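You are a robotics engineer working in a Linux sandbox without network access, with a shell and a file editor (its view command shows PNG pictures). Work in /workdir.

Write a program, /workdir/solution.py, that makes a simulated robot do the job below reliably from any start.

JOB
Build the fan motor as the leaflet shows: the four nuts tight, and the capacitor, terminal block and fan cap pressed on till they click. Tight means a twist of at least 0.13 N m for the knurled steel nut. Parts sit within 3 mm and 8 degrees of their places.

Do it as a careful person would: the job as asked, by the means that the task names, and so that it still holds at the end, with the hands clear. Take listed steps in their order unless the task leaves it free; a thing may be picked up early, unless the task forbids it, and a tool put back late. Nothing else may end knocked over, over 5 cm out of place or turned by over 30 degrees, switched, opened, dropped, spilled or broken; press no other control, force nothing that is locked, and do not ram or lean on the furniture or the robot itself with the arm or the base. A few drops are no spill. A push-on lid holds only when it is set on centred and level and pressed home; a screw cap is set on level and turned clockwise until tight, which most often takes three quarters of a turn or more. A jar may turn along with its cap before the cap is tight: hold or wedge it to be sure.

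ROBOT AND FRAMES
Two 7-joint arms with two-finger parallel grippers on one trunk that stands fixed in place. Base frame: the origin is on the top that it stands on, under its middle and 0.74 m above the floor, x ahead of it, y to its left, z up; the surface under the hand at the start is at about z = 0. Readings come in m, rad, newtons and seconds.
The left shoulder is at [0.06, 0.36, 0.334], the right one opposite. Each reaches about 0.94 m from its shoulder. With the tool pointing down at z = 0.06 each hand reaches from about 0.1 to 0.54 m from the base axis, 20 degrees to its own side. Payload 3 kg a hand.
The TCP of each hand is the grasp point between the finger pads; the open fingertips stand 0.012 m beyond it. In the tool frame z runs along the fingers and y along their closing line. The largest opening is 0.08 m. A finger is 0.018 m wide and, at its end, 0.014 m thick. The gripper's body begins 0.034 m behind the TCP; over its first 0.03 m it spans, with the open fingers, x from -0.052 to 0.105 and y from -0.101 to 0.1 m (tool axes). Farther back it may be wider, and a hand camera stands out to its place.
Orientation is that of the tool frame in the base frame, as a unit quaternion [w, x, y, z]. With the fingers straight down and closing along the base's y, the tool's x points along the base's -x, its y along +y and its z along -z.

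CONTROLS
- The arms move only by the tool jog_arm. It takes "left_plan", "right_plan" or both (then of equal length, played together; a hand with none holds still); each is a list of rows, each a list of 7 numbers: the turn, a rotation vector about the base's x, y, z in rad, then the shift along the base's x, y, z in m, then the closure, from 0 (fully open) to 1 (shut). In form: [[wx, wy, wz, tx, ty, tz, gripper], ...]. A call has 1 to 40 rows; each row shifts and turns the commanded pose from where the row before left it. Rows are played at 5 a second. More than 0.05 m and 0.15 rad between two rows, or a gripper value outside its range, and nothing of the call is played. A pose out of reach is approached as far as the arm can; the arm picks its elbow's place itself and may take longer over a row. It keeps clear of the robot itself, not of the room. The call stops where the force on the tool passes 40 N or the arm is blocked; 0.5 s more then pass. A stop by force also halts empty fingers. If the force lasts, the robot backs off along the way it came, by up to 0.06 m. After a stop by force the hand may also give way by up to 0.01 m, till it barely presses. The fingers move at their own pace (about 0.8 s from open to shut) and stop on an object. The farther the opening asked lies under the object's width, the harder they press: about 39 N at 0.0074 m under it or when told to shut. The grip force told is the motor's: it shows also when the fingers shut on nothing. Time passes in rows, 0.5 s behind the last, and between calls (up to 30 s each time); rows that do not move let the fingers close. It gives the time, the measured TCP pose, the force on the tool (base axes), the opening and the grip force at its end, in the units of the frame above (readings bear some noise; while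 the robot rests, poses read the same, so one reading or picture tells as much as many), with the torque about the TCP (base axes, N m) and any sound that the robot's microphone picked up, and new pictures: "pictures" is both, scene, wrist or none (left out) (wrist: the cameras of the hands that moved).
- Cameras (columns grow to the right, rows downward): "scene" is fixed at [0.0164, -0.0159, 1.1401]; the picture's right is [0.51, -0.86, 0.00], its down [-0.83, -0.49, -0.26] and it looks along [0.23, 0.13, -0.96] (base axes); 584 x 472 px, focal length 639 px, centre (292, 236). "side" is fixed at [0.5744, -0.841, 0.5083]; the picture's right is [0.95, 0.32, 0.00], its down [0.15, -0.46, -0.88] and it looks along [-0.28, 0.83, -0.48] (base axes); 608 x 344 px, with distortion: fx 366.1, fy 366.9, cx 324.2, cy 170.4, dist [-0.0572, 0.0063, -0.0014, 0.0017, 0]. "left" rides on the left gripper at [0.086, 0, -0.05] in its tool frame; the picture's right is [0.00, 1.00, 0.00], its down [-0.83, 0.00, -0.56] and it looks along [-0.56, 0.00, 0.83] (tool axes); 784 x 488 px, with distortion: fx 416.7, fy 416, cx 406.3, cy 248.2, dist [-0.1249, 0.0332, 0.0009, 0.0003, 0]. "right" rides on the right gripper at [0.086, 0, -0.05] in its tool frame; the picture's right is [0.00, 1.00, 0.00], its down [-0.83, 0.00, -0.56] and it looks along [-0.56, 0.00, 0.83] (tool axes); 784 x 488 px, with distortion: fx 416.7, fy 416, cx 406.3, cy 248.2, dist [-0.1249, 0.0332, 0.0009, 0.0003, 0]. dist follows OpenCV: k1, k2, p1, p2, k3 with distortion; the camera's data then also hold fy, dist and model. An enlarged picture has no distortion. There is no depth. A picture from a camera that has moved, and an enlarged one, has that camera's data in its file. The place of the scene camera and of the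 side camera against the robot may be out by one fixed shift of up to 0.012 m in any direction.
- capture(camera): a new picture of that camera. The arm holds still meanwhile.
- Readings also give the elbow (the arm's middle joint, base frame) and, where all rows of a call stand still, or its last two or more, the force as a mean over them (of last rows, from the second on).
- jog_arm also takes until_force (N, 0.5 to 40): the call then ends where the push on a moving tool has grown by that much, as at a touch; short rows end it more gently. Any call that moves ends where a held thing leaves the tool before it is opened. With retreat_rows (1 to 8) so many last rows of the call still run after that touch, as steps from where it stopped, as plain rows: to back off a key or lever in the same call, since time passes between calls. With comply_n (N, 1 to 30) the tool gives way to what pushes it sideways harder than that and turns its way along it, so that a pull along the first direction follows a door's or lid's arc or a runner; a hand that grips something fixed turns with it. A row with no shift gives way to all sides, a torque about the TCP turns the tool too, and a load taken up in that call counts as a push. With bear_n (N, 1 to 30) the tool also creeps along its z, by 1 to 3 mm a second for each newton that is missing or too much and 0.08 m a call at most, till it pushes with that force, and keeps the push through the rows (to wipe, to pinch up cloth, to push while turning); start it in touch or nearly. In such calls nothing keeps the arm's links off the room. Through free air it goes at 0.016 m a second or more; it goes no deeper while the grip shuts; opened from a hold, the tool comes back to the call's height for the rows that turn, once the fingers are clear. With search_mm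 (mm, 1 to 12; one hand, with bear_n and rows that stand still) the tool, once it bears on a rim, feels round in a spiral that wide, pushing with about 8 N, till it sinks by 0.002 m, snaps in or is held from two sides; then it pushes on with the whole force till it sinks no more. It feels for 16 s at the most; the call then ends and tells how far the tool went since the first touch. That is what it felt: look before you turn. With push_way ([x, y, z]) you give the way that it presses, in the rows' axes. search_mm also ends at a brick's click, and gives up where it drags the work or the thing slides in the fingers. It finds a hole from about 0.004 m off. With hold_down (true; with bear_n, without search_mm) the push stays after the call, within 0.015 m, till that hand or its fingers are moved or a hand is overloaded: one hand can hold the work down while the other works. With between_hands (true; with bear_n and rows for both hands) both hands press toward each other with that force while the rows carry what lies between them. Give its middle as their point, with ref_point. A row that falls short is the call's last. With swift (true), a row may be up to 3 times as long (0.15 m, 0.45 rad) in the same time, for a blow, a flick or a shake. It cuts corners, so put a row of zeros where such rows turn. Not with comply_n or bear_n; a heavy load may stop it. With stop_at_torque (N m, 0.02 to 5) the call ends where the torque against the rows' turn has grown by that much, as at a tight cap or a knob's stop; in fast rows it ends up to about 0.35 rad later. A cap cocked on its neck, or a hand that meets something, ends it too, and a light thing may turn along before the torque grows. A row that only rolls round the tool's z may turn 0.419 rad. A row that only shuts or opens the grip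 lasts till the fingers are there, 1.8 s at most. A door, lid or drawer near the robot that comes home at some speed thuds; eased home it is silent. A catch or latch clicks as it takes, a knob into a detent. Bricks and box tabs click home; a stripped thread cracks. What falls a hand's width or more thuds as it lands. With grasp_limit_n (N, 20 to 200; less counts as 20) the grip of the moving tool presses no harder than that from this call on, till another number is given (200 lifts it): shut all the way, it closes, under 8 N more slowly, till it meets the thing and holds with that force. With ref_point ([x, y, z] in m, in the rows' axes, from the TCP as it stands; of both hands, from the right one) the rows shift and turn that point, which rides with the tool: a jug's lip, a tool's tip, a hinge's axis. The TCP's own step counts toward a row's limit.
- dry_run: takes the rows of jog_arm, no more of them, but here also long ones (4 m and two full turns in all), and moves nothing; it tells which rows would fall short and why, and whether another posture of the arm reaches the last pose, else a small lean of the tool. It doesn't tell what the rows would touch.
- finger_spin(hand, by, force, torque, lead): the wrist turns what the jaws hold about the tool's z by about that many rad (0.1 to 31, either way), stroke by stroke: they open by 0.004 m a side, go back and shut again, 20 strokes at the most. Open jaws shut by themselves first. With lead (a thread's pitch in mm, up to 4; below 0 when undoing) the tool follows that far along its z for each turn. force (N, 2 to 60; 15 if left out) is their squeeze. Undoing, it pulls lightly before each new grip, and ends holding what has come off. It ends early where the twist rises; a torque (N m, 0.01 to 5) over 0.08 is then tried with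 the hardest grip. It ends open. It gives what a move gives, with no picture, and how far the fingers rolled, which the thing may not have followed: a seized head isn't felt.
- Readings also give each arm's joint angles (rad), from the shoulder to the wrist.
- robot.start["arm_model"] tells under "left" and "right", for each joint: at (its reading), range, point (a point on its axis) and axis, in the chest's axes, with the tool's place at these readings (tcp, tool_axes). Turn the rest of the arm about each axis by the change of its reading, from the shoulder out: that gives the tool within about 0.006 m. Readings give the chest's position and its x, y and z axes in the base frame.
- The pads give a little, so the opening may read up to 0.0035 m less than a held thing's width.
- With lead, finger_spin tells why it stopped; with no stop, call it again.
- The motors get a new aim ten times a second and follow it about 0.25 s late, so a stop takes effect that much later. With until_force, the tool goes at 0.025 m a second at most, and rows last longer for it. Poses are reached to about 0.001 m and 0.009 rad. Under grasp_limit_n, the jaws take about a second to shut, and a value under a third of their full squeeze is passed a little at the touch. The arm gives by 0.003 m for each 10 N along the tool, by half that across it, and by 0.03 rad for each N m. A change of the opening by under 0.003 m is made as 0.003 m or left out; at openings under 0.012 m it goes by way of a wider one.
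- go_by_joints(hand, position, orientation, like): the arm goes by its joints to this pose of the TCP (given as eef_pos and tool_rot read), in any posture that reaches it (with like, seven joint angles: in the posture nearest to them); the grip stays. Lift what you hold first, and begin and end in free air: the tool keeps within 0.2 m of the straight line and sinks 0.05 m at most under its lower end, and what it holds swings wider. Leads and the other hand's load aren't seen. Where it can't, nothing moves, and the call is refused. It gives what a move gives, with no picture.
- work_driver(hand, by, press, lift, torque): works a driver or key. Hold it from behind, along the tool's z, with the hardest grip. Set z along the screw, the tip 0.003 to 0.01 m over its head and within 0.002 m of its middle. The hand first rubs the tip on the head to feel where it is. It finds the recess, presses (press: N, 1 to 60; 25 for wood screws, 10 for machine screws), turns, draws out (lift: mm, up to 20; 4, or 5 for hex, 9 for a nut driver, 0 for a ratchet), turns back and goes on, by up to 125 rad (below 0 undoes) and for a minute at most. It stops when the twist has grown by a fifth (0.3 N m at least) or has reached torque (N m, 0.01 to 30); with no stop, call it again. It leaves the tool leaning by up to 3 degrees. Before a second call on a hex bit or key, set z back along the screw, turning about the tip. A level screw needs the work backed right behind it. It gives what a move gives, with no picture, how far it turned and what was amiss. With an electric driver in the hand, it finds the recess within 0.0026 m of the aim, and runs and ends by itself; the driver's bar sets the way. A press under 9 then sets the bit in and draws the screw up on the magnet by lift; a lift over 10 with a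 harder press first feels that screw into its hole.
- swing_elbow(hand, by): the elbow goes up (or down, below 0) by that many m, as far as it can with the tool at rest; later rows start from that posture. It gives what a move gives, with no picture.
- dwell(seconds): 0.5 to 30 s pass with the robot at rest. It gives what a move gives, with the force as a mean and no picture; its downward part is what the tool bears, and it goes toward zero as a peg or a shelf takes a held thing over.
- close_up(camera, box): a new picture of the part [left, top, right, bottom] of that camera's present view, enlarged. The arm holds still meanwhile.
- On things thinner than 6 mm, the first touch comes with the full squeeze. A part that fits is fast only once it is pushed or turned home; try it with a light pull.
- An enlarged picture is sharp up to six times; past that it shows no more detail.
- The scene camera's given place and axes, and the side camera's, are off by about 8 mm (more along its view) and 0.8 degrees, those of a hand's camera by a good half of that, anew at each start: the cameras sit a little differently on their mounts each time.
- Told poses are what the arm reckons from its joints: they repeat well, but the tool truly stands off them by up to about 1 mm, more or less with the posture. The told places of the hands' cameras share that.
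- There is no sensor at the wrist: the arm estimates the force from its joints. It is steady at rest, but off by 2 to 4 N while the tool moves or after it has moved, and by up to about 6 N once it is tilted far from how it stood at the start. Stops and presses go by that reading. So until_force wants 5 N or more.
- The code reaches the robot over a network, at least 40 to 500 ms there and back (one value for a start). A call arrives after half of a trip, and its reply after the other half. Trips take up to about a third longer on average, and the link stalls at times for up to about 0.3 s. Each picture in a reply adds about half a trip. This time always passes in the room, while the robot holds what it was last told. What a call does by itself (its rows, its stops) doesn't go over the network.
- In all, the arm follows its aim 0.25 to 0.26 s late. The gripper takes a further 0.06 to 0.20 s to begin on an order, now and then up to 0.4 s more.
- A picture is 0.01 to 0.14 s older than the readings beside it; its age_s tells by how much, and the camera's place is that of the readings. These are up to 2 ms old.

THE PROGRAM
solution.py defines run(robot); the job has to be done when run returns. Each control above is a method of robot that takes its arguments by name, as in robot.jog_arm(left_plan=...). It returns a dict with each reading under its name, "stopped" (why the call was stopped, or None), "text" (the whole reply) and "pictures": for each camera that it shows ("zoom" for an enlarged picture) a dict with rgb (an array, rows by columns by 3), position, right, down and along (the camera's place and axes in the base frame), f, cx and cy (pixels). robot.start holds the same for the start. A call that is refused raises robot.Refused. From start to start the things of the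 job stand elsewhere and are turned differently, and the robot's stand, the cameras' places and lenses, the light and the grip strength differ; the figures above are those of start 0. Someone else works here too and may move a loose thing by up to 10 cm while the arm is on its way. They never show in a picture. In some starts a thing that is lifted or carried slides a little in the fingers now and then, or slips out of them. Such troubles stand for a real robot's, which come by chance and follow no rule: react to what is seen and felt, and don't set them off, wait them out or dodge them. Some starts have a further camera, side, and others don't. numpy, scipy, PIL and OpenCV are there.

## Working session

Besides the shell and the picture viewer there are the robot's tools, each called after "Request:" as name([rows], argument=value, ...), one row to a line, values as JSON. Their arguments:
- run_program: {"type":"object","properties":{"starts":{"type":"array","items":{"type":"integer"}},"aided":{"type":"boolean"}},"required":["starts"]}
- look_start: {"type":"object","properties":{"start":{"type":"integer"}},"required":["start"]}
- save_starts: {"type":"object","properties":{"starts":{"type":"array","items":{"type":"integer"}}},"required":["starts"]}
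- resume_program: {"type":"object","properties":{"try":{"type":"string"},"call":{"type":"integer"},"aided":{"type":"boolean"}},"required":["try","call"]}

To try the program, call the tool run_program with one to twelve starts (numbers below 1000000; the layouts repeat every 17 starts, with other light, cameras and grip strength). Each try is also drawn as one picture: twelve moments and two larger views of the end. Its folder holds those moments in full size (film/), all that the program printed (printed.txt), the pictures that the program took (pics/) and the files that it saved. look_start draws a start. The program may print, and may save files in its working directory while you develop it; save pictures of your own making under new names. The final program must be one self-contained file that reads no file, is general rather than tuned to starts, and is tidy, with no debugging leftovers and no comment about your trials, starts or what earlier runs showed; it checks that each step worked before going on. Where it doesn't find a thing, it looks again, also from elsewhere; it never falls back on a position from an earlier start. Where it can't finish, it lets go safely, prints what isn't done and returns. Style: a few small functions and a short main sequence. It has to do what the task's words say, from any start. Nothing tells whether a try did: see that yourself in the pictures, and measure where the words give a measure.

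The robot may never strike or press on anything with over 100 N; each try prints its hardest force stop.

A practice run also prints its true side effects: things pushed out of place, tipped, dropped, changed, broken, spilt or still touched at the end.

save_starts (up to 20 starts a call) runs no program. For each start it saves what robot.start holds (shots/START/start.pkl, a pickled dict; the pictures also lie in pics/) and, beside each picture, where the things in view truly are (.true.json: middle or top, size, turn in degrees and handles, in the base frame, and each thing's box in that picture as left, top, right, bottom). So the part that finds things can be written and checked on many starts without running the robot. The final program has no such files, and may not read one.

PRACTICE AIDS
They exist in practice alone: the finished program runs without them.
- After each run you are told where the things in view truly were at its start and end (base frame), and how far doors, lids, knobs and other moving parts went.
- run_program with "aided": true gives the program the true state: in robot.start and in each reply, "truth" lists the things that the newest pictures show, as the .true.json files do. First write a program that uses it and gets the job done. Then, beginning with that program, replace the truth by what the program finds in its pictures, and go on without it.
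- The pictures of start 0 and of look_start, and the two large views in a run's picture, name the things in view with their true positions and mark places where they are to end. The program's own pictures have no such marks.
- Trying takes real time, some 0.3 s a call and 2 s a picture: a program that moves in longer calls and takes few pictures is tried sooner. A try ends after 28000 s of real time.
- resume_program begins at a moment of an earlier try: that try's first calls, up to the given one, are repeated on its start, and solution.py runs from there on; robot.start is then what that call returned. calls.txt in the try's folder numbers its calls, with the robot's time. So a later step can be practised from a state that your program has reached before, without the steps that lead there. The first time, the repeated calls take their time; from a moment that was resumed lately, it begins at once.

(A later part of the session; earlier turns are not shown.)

```bash
cd /workdir; ls runs/026_start19 | grep -v -E "^o[0-9]|^state" ; cat runs/026_start19/log.txt | cut -c1-250 | head -150
```

```text
calls.txt
film
film.png
log.txt
pics
printed.txt
solution.py
[27 43s cpu11 w104] leaflet [  528.11    92.29     4.64     0.   -1047.2      0.  ]
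[27 43s cpu16 w111]   cand base 0.60@[365.  85.  39.]
[41 75s cpu18 w159] CAL right True [ 1.43 -1.76 -9.17 -1.03  2.68 -4.27] [  359.89    90.13    -0.69     0.13    -0.66 -1713.36]
[55 101s cpu20 w205] CAL left True [-5.12 -1.95 -9.82  9.74 -0.59 -7.93] [  359.37    89.87    -0.1     -0.63    -0.95 -1711.9 ]
[55 101s cpu21 w206]   cand fan 0.86@[ 423. -293.   13.]
[55 101s cpu22 w208]   cand shield 0.83@[ 420. -119.   14.]
[55 101s cpu23 w209]   cand bearing 0.91@[350. 304.  16.] 0.90@[350. 385.  16.] 0.67@[ 264. -260.   16.] 0.64@[ 305. -272.    7.] 0.55@[225. 136.   7.]
[55 101s cpu25 w212]   cand stator 0.51@[393. 562.  23.] 0.46@[394. 553.  37.]
[58 114s cpu26 w228]   see recognise stator fit 0.67 like 0.64 clear 1.0 [ 392.77  562.36    0.19   -5.17  -10.27 -100.03] ERR[-1.5 -0.5  0.2]t0
[58 114s cpu29 w240]   cand sleeve 0.86@[270. 255.  34.] 0.84@[269. 435.  34.] 0.84@[270. 315.  34.] 0.83@[269. 375.  33.] 0.38@[ 208. -175.   29.]
[58 114s cpu32 w253]   cand stand 0.78@[439. 269.  17.]
[58 114s cpu33 w257]   cand cap 0.86@[133. -88.   7.]
[58 114s cpu37 w270]   cand block 0.64@[ 266. -203.   13.]
[58 114s cpu39 w276]   cand nut 0.84@[ 264. -259.   11.] 0.84@[ 306. -274.   11.] 0.81@[227. 135.   6.] 0.76@[ 170. -181.    7.]
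[58 114s cpu53 w334]   cand capacitor 0.70@[ 214. -161.   12.] 0.42@[ 215. -173.   25.] 0.37@[ 214. -136.   16.]
[58 114s cpu56 w342]   cand rotor
[58 114s cpu73 w387]   cand rotor
[87 187s cpu82 w509]   cand rotor 0.52@[548. 369.  48.] 0.44@[541. 368.  61.]
[91 201s cpu82 w529]   see recognise rotor fit 0.72 like 0.56 clear 1.0 [547.34 368.67  -3.34  -2.16   8.93 -99.93] ERR[ 0.8 -0.2 -3.8]t0
[91 201s cpu83 w530] STEP 0 bearing
[95 219s cpu91 w564] PICK right bearing [349.65 304.47  15.72] top [352.36 307.48 210.  ] tool [ 349.89  304.73   27.71 3089.95 -406.83  -26.58] [ 1.13  0.7   0.04  1.34 -0.02  1.13 -1.71]
[96 219s cpu91 w566]   see recognise bearing fit 0.99 like 0.96 clear 1.0 [349.88 304.53  11.9   -6.16  -1.58 100.05] ERR[-0.1 -0.5 -1.6]t0
[98 222s cpu91 w570]   see refine bearing fit 0.81 like 0.92 clear 1.0 [349.97 304.7   12.09  -4.97  -1.57 100.05] d [0.1  0.17 0.19] ERR[-0.  -0.3 -1.4]t0
[100 225s cpu91 w577]   see refine bearing fit 0.83 like 0.93 clear 1.0 [349.6  304.83  11.57  -0.38   7.07 100.02] d [-0.34  0.11 -0.52] ERR[-0.4 -0.2 -1.9]t0
[101 226s cpu91 w579]   gripped bearing 20.5 want 21.92 N 42.6 [-0.1 -1.4  0.2]
[103 231s cpu92 w589] INSTALL right bearing (-35, 0, 17)
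[105 234s cpu93 w599]   see check_load bearing fit 0.96 like 0.91 clear 0.88 [364.7  124.7  194.51  -3.67   5.62 115.5 ] d [ 0.57 -0.39  0.49] ERR[-0.3 -0.3 -1. ]t0
[105 234s cpu93 w599]   held bearing gap 20.5 [    1.07     0.     -16.47    -0.63     0.08 -2883.76] change [ 0.    0.31  0.   -0.    0.   -0.  ]
[106 234s cpu93 w601]   see check_base base fit 0.84 like 0.76 clear 1.0 [  359.86    89.89    -0.4      0.67     0.01 -1713.48] d [ 0.47 -0.   -0.4 ] ERR[-0.2 -0.1 -0.4]t0
[108 236s cpu93 w607]   see check_load bearing fit 0.95 like 0.91 clear 0.88 [365.23 124.51  40.45  -5.67   2.93 124.27] d [ 0.48 -0.06  0.4 ] ERR[ 0.2 -0.5 -1.1]t0
[108 236s cpu93 w607]   held bearing gap 20.5 [    1.07     0.31   -16.47    -0.63     0.08 -2883.76] change [ 0.    0.02  0.   -0.    0.   -0.  ]
[109 236s cpu93 w610]   see check_base base fit 0.85 like 0.69 clear 0.84 [  359.76    89.87    -0.82    -0.41     0.06 -1713.81] d [-0.08 -0.   -0.82] ERR[-0.2 -0.1 -0.8]t0
[110 240s cpu93 w616]   lowered [ 0.22  0.   -1.14] [-0.5 -1.  -0.1] [ 0.97  0.57  0.03  2.11 -0.04  0.46 -1.96] ''
[111 241s cpu93 w619]   let go 24.5 [-0.9 -0.2  0.4] ''
[113 243s cpu93 w624]   proud bearing 0.0 fit 0.48 like 0.72 clear 0.94 [  0.08  -0.04   1.99 -10.83 -32.61   0.02] ERR[-0.2 -0.5 -3.3]t11
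[114 245s cpu93 w627] STEP 1 stator
[118 254s cpu96 w644] PICK left stator [392.54 562.49  23.18] top [392.05 562.77 140.  ] tool [  392.39   562.58    38.18 -1053.1   2951.83   -13.64] [-0.52 -0.08 -0.03  2.77  0.03  0.44  0.11]
[119 254s cpu96 w646]   see recognise stator fit 0.8 like 0.61 clear 1.0 [ 392.83  562.96   -0.84   -8.23    3.83 -200.08] ERR[-1.1  0.1 -0.8]t0
[121 256s cpu96 w651]   see refine stator fit 0.71 like 0.64 clear 1.0 [ 392.7   562.82   -0.53   -7.35    5.05 -200.08] d [-0.1  -0.17  0.31] ERR[-1.2 -0.  -0.5]t0
[123 260s cpu96 w658]   see refine stator fit 0.68 like 0.59 clear 0.97 [ 392.72  562.77   -0.52   -8.23    4.57 -200.08] d [ 0.   -0.03  0.01] ERR[-1.2 -0.1 -0.5]t0
[124 262s cpu96 w662]   gripped stator 57.2 want 57.76 N 43.2 [1.2 0.6 2.4]
[126 265s cpu96 w669] INSTALL left stator (-35, 0, 18)
[128 269s cpu97 w683]   see check_load stator fit 0.79 like 0.6 clear 0.96 [ 364.44  124.57  172.23   -8.63    2.9  -929.28] d [-0.19  0.48  0.09] ERR[-1.4 -0.3  0.2]t0
[128 269s cpu97 w683]   held stator gap 57.2 [  -0.16    0.    -38.44    0.85   -2.04 -787.92] change [-0.    0.37 -0.   -0.    0.    0.  ]
[129 269s cpu97 w685]   see check_base base fit 0.81 like 0.74 clear 0.99 [  359.3     89.83    -0.06    -0.14    -0.5  -1713.  ] d [-0.47 -0.03 -0.06] ERR[-0.7 -0.2 -0.1]t0
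[131 271s cpu97 w692]   see check_load stator fit 0.76 like 0.56 clear 0.96 [ 363.63  124.93   45.64   -5.05   12.46 -927.87] d [-0.29  0.16  0.1 ] ERR[-1.1 -0.1 -0.4]t0
[131 271s cpu97 w692]   held stator gap 57.2 [  -0.16    0.37  -38.44    0.85   -2.04 -787.92] change [-0.    0.13 -0.   -0.    0.    0.  ]
[132 271s cpu97 w695]   see check_base base fit 0.75 like 0.74 clear 0.76 [  359.28    89.91    -0.14     0.55    -1.01 -1712.97] d [-0.06  0.1  -0.14] ERR[-0.8 -0.1 -0.1]t0
[133 276s cpu97 w703]    > jog_arm {'until_force': 7} stopped in row 15 (left hand): 
[133 276s cpu97 w703]      at [365. 124.  56.] [-0.9 -0.8 -2.5] [0.19, -0.08, 0.13] gap 57.2
[133 276s cpu97 w703]   lowered [ 0.64 -0.05 -0.29] [-0.9 -0.8 -2.5] [0.65 0.21 0.01 2.75 0.01 0.19 0.51] ''
[134 278s cpu97 w706]   let go 61.6 [-0.8 -1.1  1.6] ''
[136 280s cpu98 w711]   proud stator -0.09 fit 0.8 like 0.56 clear 0.94 [-0.17 -0.48 -0.31 -8.89 11.28  0.01] ERR[-0.8  0.6 -0.1]t0
[137 282s cpu98 w713] STEP 2 rotor
[138 286s cpu100 w724] PICK left rotor [547.8  368.76  48.16] top [548.47 368.88 210.  ] tool [  548.02   368.8     71.66  -563.58 -3081.92     5.17] [-0.12  0.01  0.1   2.4   0.    0.74 -0.39]
[139 286s cpu100 w727]   see recognise rotor fit 0.82 like 0.59 clear 1.0 [ 547.13  368.34   -2.87   -0.34    8.61 -199.94] ERR[ 0.6 -0.7 -3.4]t0
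[141 288s cpu100 w731]   see refine rotor fit 0.74 like 0.57 clear 1.0 [ 546.93  368.49   -1.94   -0.05    7.62 -199.94] d [-0.25  0.15  0.94] ERR[ 0.3 -0.5 -2.4]t0
[143 293s cpu100 w740]   see refine rotor fit 0.56 like 0.49 clear 0.92 [ 546.63  368.71   -0.52   -0.28    3.31 -199.93] d [-0.52  0.25  1.42] ERR[-0.2 -0.3 -1. ]t0
[144 294s cpu100 w742]   gripped rotor 7.6 want 7.79 N 43.0 [-0.2 -0.6  2.4]
[146 298s cpu101 w753] INSTALL left rotor (-35, 0, 15)
[148 302s cpu102 w768]   see check_load rotor fit 0.84 like 0.51 clear 0.92 [ 363.94  124.28  137.39   -9.89   -8.62 -668.14] d [0.07 0.57 0.42] ERR[-0.3 -0.1 -0.1]t0
[148 302s cpu102 w768]   held rotor gap 7.6 [ -0.72   0.   -73.48  -0.38  -2.87 262.76] change [0.   0.26 0.   0.   0.   0.  ]
[149 302s cpu103 w771]   see check_base base fit 0.83 like 0.65 clear 0.74 [  359.13    90.22    -0.01    -0.28     0.67 -1712.57] d [-0.13  0.3  -0.01] ERR[-0.8  0.2 -0. ]t0
[151 304s cpu103 w778]   see check_load rotor fit 0.85 like 0.53 clear 0.92 [ 363.73  125.28   71.68   -8.33   -0.51 -667.48] d [-0.17  0.4   0.41] ERR[-1.2  0.7  0.2]t0
[151 304s cpu103 w778]   held rotor gap 7.6 [ -0.72   0.26 -73.48  -0.38  -2.87 262.76] change [ 0.   -0.18  0.    0.    0.    0.  ]
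[152 304s cpu103 w780]   see check_base base fit 0.8 like 0.66 clear 0.67 [  359.17    90.31     0.05    -0.63     0.98 -1712.93] d [0.08 0.08 0.05] ERR[-0.8  0.3  0. ]t0
[153 312s cpu103 w799]   lowered [ 0.79 -0.24 -0.23] [-0.2 -0.1 -0.6] [ 0.65  0.09  0.01  2.76 -0.02  0.3  -0.25] ''
[154 313s cpu103 w802]   let go 11.5 [ 0.3 -0.2  1.1] ''
[156 315s cpu103 w809]   proud rotor -0.24 fit 0.89 like 0.57 clear 0.74 [ 0.11 -0.06 -0.28 -1.71  1.29  0.  ] ERR[-0.8 -0.1 -0.4]t0
[157 317s cpu103 w812] STEP 3 sleeve
[160 336s cpu115 w851] PICK right sleeve [269.57 254.55  33.79] top [269.   254.96 210.  ] tool [  269.43   254.65    61.79 -1911.39  2490.96    -9.09] [ 1.03  0.45  0.24  1.79 -0.14  0.93  0.02]
[161 336s cpu115 w853]   see recognise sleeve fit 0.8 like 0.84 clear 1.0 [ 269.96  254.85    4.67   -1.29   -1.03 -199.98] ERR[-0.1 -0.1 -1.3]t0
[163 339s cpu115 w858]   see refine sleeve fit 0.88 like 0.83 clear 1.0 [ 269.95  254.75    5.27    1.27   -1.21 -199.97] d [-0.03 -0.18  0.6 ] ERR[-0.1 -0.3 -0.7]t0
[165 343s cpu115 w864]   see refine sleeve fit 0.59 like 0.74 clear 1.0 [ 269.86  254.75    5.12   -0.25    0.3  -199.95] d [-0.04  0.05 -0.14] ERR[-0.1 -0.2 -0.9]t0
[166 344s cpu115 w867]   gripped sleeve 11.2 want 12.0 N 43.8 [ 0.4 -1.  -1.3]
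[168 348s cpu116 w877] INSTALL right sleeve (-69, -34, 12)
[170 351s cpu116 w887]   see check_load sleeve fit 0.8 like 0.68 clear 0.98 [334.35 163.7  153.73  -3.31  -2.86 381.97] d [-0.34  0.24 -0.43] ERR[-0.7 -0.2 -1.3]t0
[170 351s cpu116 w887]   held sleeve gap 11.2 [    0.22     0.     -56.63    -0.51     0.51 -1571.02] change [-0.    0.14  0.    0.    0.    0.  ]
[171 351s cpu116 w890]   see check_base base fit 0.69 like 0.18 clear 0.41 [  359.93    89.68    -0.06    -0.05    -0.41 -1712.71] d [ 0.75 -0.62 -0.06] ERR[-0.1 -0.3 -0.1]t0
[173 353s cpu116 w896]   see check_load sleeve fit 0.81 like 0.62 clear 0.98 [336.18 162.86  89.41   0.09  -2.51 380.56] d [-0.17  0.18 -0.28] ERR[ 0.1 -0.2 -0.6]t0
[173 353s cpu116 w896]   held sleeve gap 11.2 [    0.22     0.14   -56.63    -0.51     0.51 -1571.02] change [0.   0.01 0.   0.   0.   0.  ]
[174 353s cpu116 w898]   see check_base base fit 0.69 like 0.19 clear 0.41 [  360.      89.58     0.29    -0.24    -1.38 -1712.32] d [ 0.05 -0.05  0.29] ERR[-0.  -0.4  0.3]t0
[175 362s cpu116 w921]   lowered [ 0.43  0.52 -1.03] [-0.6 -0.7 -1.4] [ 1.03  0.55  0.05  2.05 -0.06  0.55 -0.83] ''
[176 364s cpu116 w923]   let go 15.1 [-0.5 -0.7 -1. ] ''
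[178 365s cpu117 w927]   proud sleeve 0.18 fit 0.64 like 0.53 clear 0.64 [ 0.56  0.16  0.12  3.14 -2.9   0.01] ERR[-1.  -0.3  0.2]t0
[179 367s cpu117 w929] STEP 4 sleeve
[181 380s cpu126 w952] PICK right sleeve [269.54 314.62  33.52] top [269.05 314.7  210.  ] tool [  269.42   314.64    61.52 -2719.41  1570.04    -6.22] [ 0.54  0.92  1.04  1.46 -0.82  1.23 -0.41]
[182 380s cpu126 w954]   see recognise sleeve fit 0.83 like 0.83 clear 1.0 [269.59 314.84   4.59  -1.72  -0.67 200.01] ERR[-0.4 -0.1 -1.4]t0
[184 382s cpu126 w958]   see refine sleeve fit 0.86 like 0.82 clear 1.0 [269.91 314.73   5.55   0.45   3.66 200.01] d [ 0.45 -0.15  0.96] ERR[ 0.  -0.3 -0.4]t0
[186 385s cpu126 w964]   see refine sleeve fit 0.85 like 0.81 clear 1.0 [269.77 314.68   5.17  -0.98  -1.21 200.02] d [-0.29 -0.03 -0.38] ERR[-0.3 -0.3 -0.8]t0
[187 387s cpu126 w966]   gripped sleeve 10.8 want 11.58 N 42.9 [-0.3 -1.4 -1.9]
[189 390s cpu127 w974] INSTALL right sleeve (-1, 34, 12)
[192 396s cpu128 w988]   see check_load sleeve fit 0.82 like 0.67 clear 0.97 [  393.69    84.84   153.95   -13.18   -15.46 -2497.06] d [ 0.   -0.04  0.01] ERR[-0.2  0.2 -1. ]t1
[192 396s cpu128 w988]   held sleeve gap 10.8 [    0.02    -0.     -56.64     5.27    -4.03 -1836.77] change [-0.   -0.32 -0.    0.    0.   -0.  ]
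[193 396s cpu128 w990]   see check_base base fit 0.71 like 0.57 clear 0.69 [  359.9     90.26    -0.66    -0.37     0.06 -1713.92] d [-0.09  0.68 -0.66] ERR[-0.1  0.3 -0.7]t0
[195 398s cpu128 w995]   see check_load sleeve fit 0.89 like 0.74 clear 0.97 [  393.86    87.17    88.67    -4.83    -6.11 -2504.71] d [ 0.3   0.17 -0.06] ERR[-0.1  0.3 -0.3]t0
[195 398s cpu128 w995]   held sleeve gap 10.8 [    0.02    -0.32   -56.64     5.27    -4.03 -1836.77] change [-0.    0.02 -0.    0.    0.   -0.  ]
[196 398s cpu128 w998]   see check_base base fit 0.74 like 0.59 clear 0.67 [  359.96    90.34    -0.51    -0.58     0.55 -1714.24] d [ 0.09  0.08 -0.51] ERR[-0.   0.3 -0.5]t0
[197 408s cpu128 w1015]   lowered [ 0.07 -0.22 -0.61] [-0.6 -0.9 -1.7] [ 0.89  0.48  0.04  2.18 -0.01  0.48  1.58] ''
[198 409s cpu128 w1017]   let go 14.8 [-0.6 -0.8 -1.4] ''
[200 411s cpu128 w1021]   proud sleeve -0.52 fit 0.77 like 0.74 clear 0.67 [-0.03 -0.11 -0.61 -5.83  1.05  0.  ] ERR[-0.2  0.5 -0.5]t0
[201 413s cpu128 w1023] STEP 5 sleeve
[209 432s cpu134 w1058] PICK left sleeve [269.48 434.78  33.99] top [269.41 434.74 122.  ] tool [  269.41   434.74    61.99 -2718.57  1569.56    -2.27] [ 1.27 -0.2  -1.44  2.78  2.64 -0.44 -0.75]
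[210 432s cpu134 w1060]   see recognise sleeve fit 0.95 like 0.85 clear 1.0 [ 269.29  434.72    5.04   -0.57   -3.35 -199.99] ERR[-0.8 -0.3 -1. ]t0
[212 434s cpu134 w1064]   see refine sleeve fit 0.94 like 0.86 clear 1.0 [ 269.31  434.58    5.33   -0.03   -2.81 -199.98] d [ 0.03 -0.16  0.29] ERR[-0.8 -0.4 -0.7]t0
[214 438s cpu134 w1071]   see refine sleeve fit 0.83 like 0.82 clear 1.0 [ 269.49  434.33    5.9     2.03   -1.37 -199.96] d [ 0.21 -0.31  0.57] ERR[-0.6 -0.7 -0.1]t0
[215 439s cpu134 w1074]   gripped sleeve 11.2 want 11.85 N 42.9 [-0.1  0.3  2. ]
[217 442s cpu135 w1086] INSTALL left sleeve (-69, 34, 12)
[222 451s cpu136 w1109]   see check_load sleeve fit 0.82 like 0.71 clear 0.99 [  403.87   153.95   155.24     5.94    -2.52 -1974.66] d [-0.16  0.52 -0.03] ERR[-1.3 -0.1  0.2]t0
[222 451s cpu136 w1109]   held sleeve gap 11.2 [   -0.59    -0.     -55.12     8.03    -3.33 -2356.33] change [ 0.    0.57  0.   -0.    0.    0.  ]
[223 451s cpu136 w1111]   see check_base base fit 0.74 like 0.37 clear 0.51 [  359.06    89.98    -0.29    -0.01    -0.22 -1710.61] d [-0.9  -0.36 -0.29] ERR[-0.9 -0.  -0.3]t0
[225 453s cpu136 w1116]   see check_load sleeve fit 0.82 like 0.72 clear 0.99 [  402.38   153.82    88.98     2.56     0.36 -1974.23] d [ 0.04  0.01 -0.03] ERR[-0.7 -0.2 -0. ]t0
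[225 453s cpu136 w1116]   held sleeve gap 11.2 [   -0.59     0.57   -55.12     8.03    -3.33 -2356.33] change [ 0.    0.03  0.   -0.    0.    0.  ]
[226 453s cpu136 w1117]   see check_base base fit 0.76 like 0.36 clear 0.5 [  359.12    89.92     0.05    -0.23    -0.33 -1710.69] d [ 0.06 -0.05  0.05] ERR[-0.9 -0.1  0.1]t0
[227 462s cpu136 w1133]    > jog_arm {'until_force': 7} stopped in row 40 (left hand): 
[227 462s cpu136 w1133]      at [403.8 153.4  67. ] [-0.4  0.   2.3] [0.08, 0.18, 0.08] gap 11.2
[227 462s cpu136 w1133]   lowered [ 0.27  0.06 -0.15] [-0.4  0.   2.3] [ 0.61  0.2  -0.06  2.7   0.08  0.25  0.86] ''
[228 464s cpu136 w1135]   let go 15.1 [-0.5  0.   2.1] ''
[230 465s cpu136 w1138]   proud sleeve -0.52 fit 0.74 like 0.72 clear 0.66 [ 0.34  0.06 -0.65 -8.   -4.19  0.  ] ERR[-0.6  0.5  0. ]t0
[231 467s cpu136 w1140] STEP 6 sleeve
[235 480s cpu142 w1156] PICK left sleeve [269.4  374.75  33.38] top [269.25 374.66 121.41] tool [  269.25   374.66    61.38 -3138.42    -0.01    -8.18] [ 1.47 -0.31 -1.3   2.85  2.43 -0.47  0.85]
[236 480s cpu142 w1157]   see recognise sleeve fit 0.93 like 0.87 clear 1.0 [ 269.23  374.01    5.09    1.48   -2.39 -199.99] ERR[-0.8 -1.  -0.9]t0
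[238 481s cpu142 w1160]   see refine sleeve fit 0.92 like 0.88 clear 1.0 [ 269.45  373.96    5.51    1.45   -0.53 -199.98] d [ 0.27 -0.06  0.41] ERR[-0.6 -1.1 -0.5]t0
[240 485s cpu142 w1166]   see refine sleeve fit 0.87 like 0.82 clear 1.0 [ 269.74  373.98    6.21    0.24    3.85 -199.95] d [0.42 0.04 0.71] ERR[-0.2 -1.   0.2]t0
[241 487s cpu142 w1168]   gripped sleeve 11.2 want 11.99 N 42.9 [ 0.5 -0.4  1.7]
[243 489s cpu143 w1174] INSTALL left sleeve (-1, -34, 12)
[245 493s cpu143 w1182]    > REFUSED go_by_joints it found no way there; nothing moved
[250 500s cpu143 w1198]   see check_load sleeve fit 0.78 like 0.7 clear 0.98 [324.64  94.66 154.21   7.14  12.39 649.26] d [-0.18 -0.59 -0.32] ERR[ 0.  -0.4  0.2]t1
[250 500s cpu143 w1198]   held sleeve gap 11.2 [  -0.32   -0.    -55.48   -0.22   -0.03 2877.1 ] change [ 0.   -0.09  0.   -0.   -0.    0.  ]
[251 500s cpu143 w1200]   see check_base base fit 0.85 like 0.68 clear 0.62 [  359.18    90.07    -0.07     0.3      0.48 -1711.26] d [ 0.06  0.13 -0.07] ERR[-0.8  0.1 -0.1]t0
[253 502s cpu144 w1204]   see check_load sleeve fit 0.82 like 0.67 clear 0.98 [325.21  94.97  89.98   7.44   3.12 642.4 ] d [-0.12 -0.69 -0.36] ERR[-0.6 -1.2 -0. ]t0
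[253 502s cpu144 w1204]   held sleeve gap 11.2 [  -0.32   -0.09  -55.48   -0.22   -0.03 2877.1 ] change [ 0.    0.03  0.   -0.   -0.    0.  ]
[254 502s cpu144 w1207]   see check_base base fit 0.8 like 0.65 clear 0.59 [  359.29    89.95    -0.15     0.21     0.71 -1711.67] d [ 0.12 -0.15 -0.15] ERR[-0.7 -0.1 -0.2]t0
[255 511s cpu144 w1223]   lowered [0.97 0.32 0.16] [-1.  -1.9  4.4] [ 0.79  0.15 -0.01  2.79 -0.02  0.2  -1.44] ''
[256 512s cpu144 w1226]   let go 15.1 [ 0.2 -1.3  1.1] ''
[258 514s cpu144 w1230]   proud sleeve -0.03 fit 0.85 like 0.74 clear 0.62 [ 0.12 -0.28 -0.1   2.78 -3.89  0.  ] ERR[-0.2 -0.3 -0.1]t0
[259 516s cpu144 w1232] STEP 7 shield
[261 522s cpu145 w1242] PICK left shield [ 420.41 -118.9    13.63] top [ 419.88 -118.77  210.  ] tool [ 420.37 -118.89   24.13  341.52 3119.04   -0.93] [ 0.89  0.29  0.03  2.01 -0.01  0.84  0.72]
[262 522s cpu145 w1244]   see recognise shield fit 0.89 like 0.78 clear 1.0 [ 419.57 -118.35    7.5    -1.94   -3.81  568.43] ERR[-1.5 -0.3  1. ]t0
[264 524s cpu145 w1249]   see refine shield fit 0.84 like 0.75 clear 1.0 [ 419.75 -118.26    6.26    2.03    3.12  570.08] d [ 0.25  0.08 -1.23] ERR[-1.2 -0.3 -0.2]t0
[266 528s cpu145 w1254]   see refine shield fit 0.71 like 0.67 clear 0.89 [ 419.93 -118.25    5.93    0.14   -3.03  572.66] d [ 0.13  0.01 -0.33] ERR[-1.1 -0.3 -0.6]t0
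[267 529s cpu145 w1257]   gripped shield 29.2 want 30.0 N 43.2 [ 0.1 -1.3  2. ]
[269 533s cpu146 w1266] INSTALL left shield (-35, 0, 68)
[271 535s cpu146 w1274]   see check_load shield fit 0.54 like 0.39 clear 0.77 [364.29 125.88 189.83  11.59 -16.29 662.52] d [ 0.14  1.06 -0.7 ] ERR[-0.8  0.7 -0.7]t0
[271 535s cpu146 w1274]   held shield gap 29.2 [ -0.39   0.   -19.6    1.05   2.51 790.07] change [-0.    1.23 -0.    0.   -0.    0.  ]
[272 535s cpu146 w1277]   see check_base base fit 0.86 like 0.75 clear 0.64 [  359.29    90.08     0.06    -0.28    -0.51 -1712.18] d [-0.01  0.15  0.06] ERR[-0.7  0.1  0.1]t0
[274 538s cpu146 w1284]   see check_load shield fit 0.53 like 0.46 clear 0.77 [363.54 124.58 124.7   23.85   1.75 660.98] d [-0.07 -0.02 -0.99] ERR[-1.4  0.4 -0.8]t0
[274 538s cpu146 w1284]   held shield gap 29.2 [ -0.39   1.23 -19.6    1.05   2.51 790.07] change [-0.    0.15  0.    0.   -0.    0.  ]
[275 538s cpu146 w1286]   see check_base base fit 0.77 like 0.71 clear 0.58 [  359.22    89.97    -0.21    -0.77    -1.27 -1711.94] d [-0.07 -0.06 -0.21] ERR[-0.8  0.  -0.2]t0
[276 544s cpu146 w1301]    > jog_arm {'until_force': 7} stopped in row 26 (left hand): 
```

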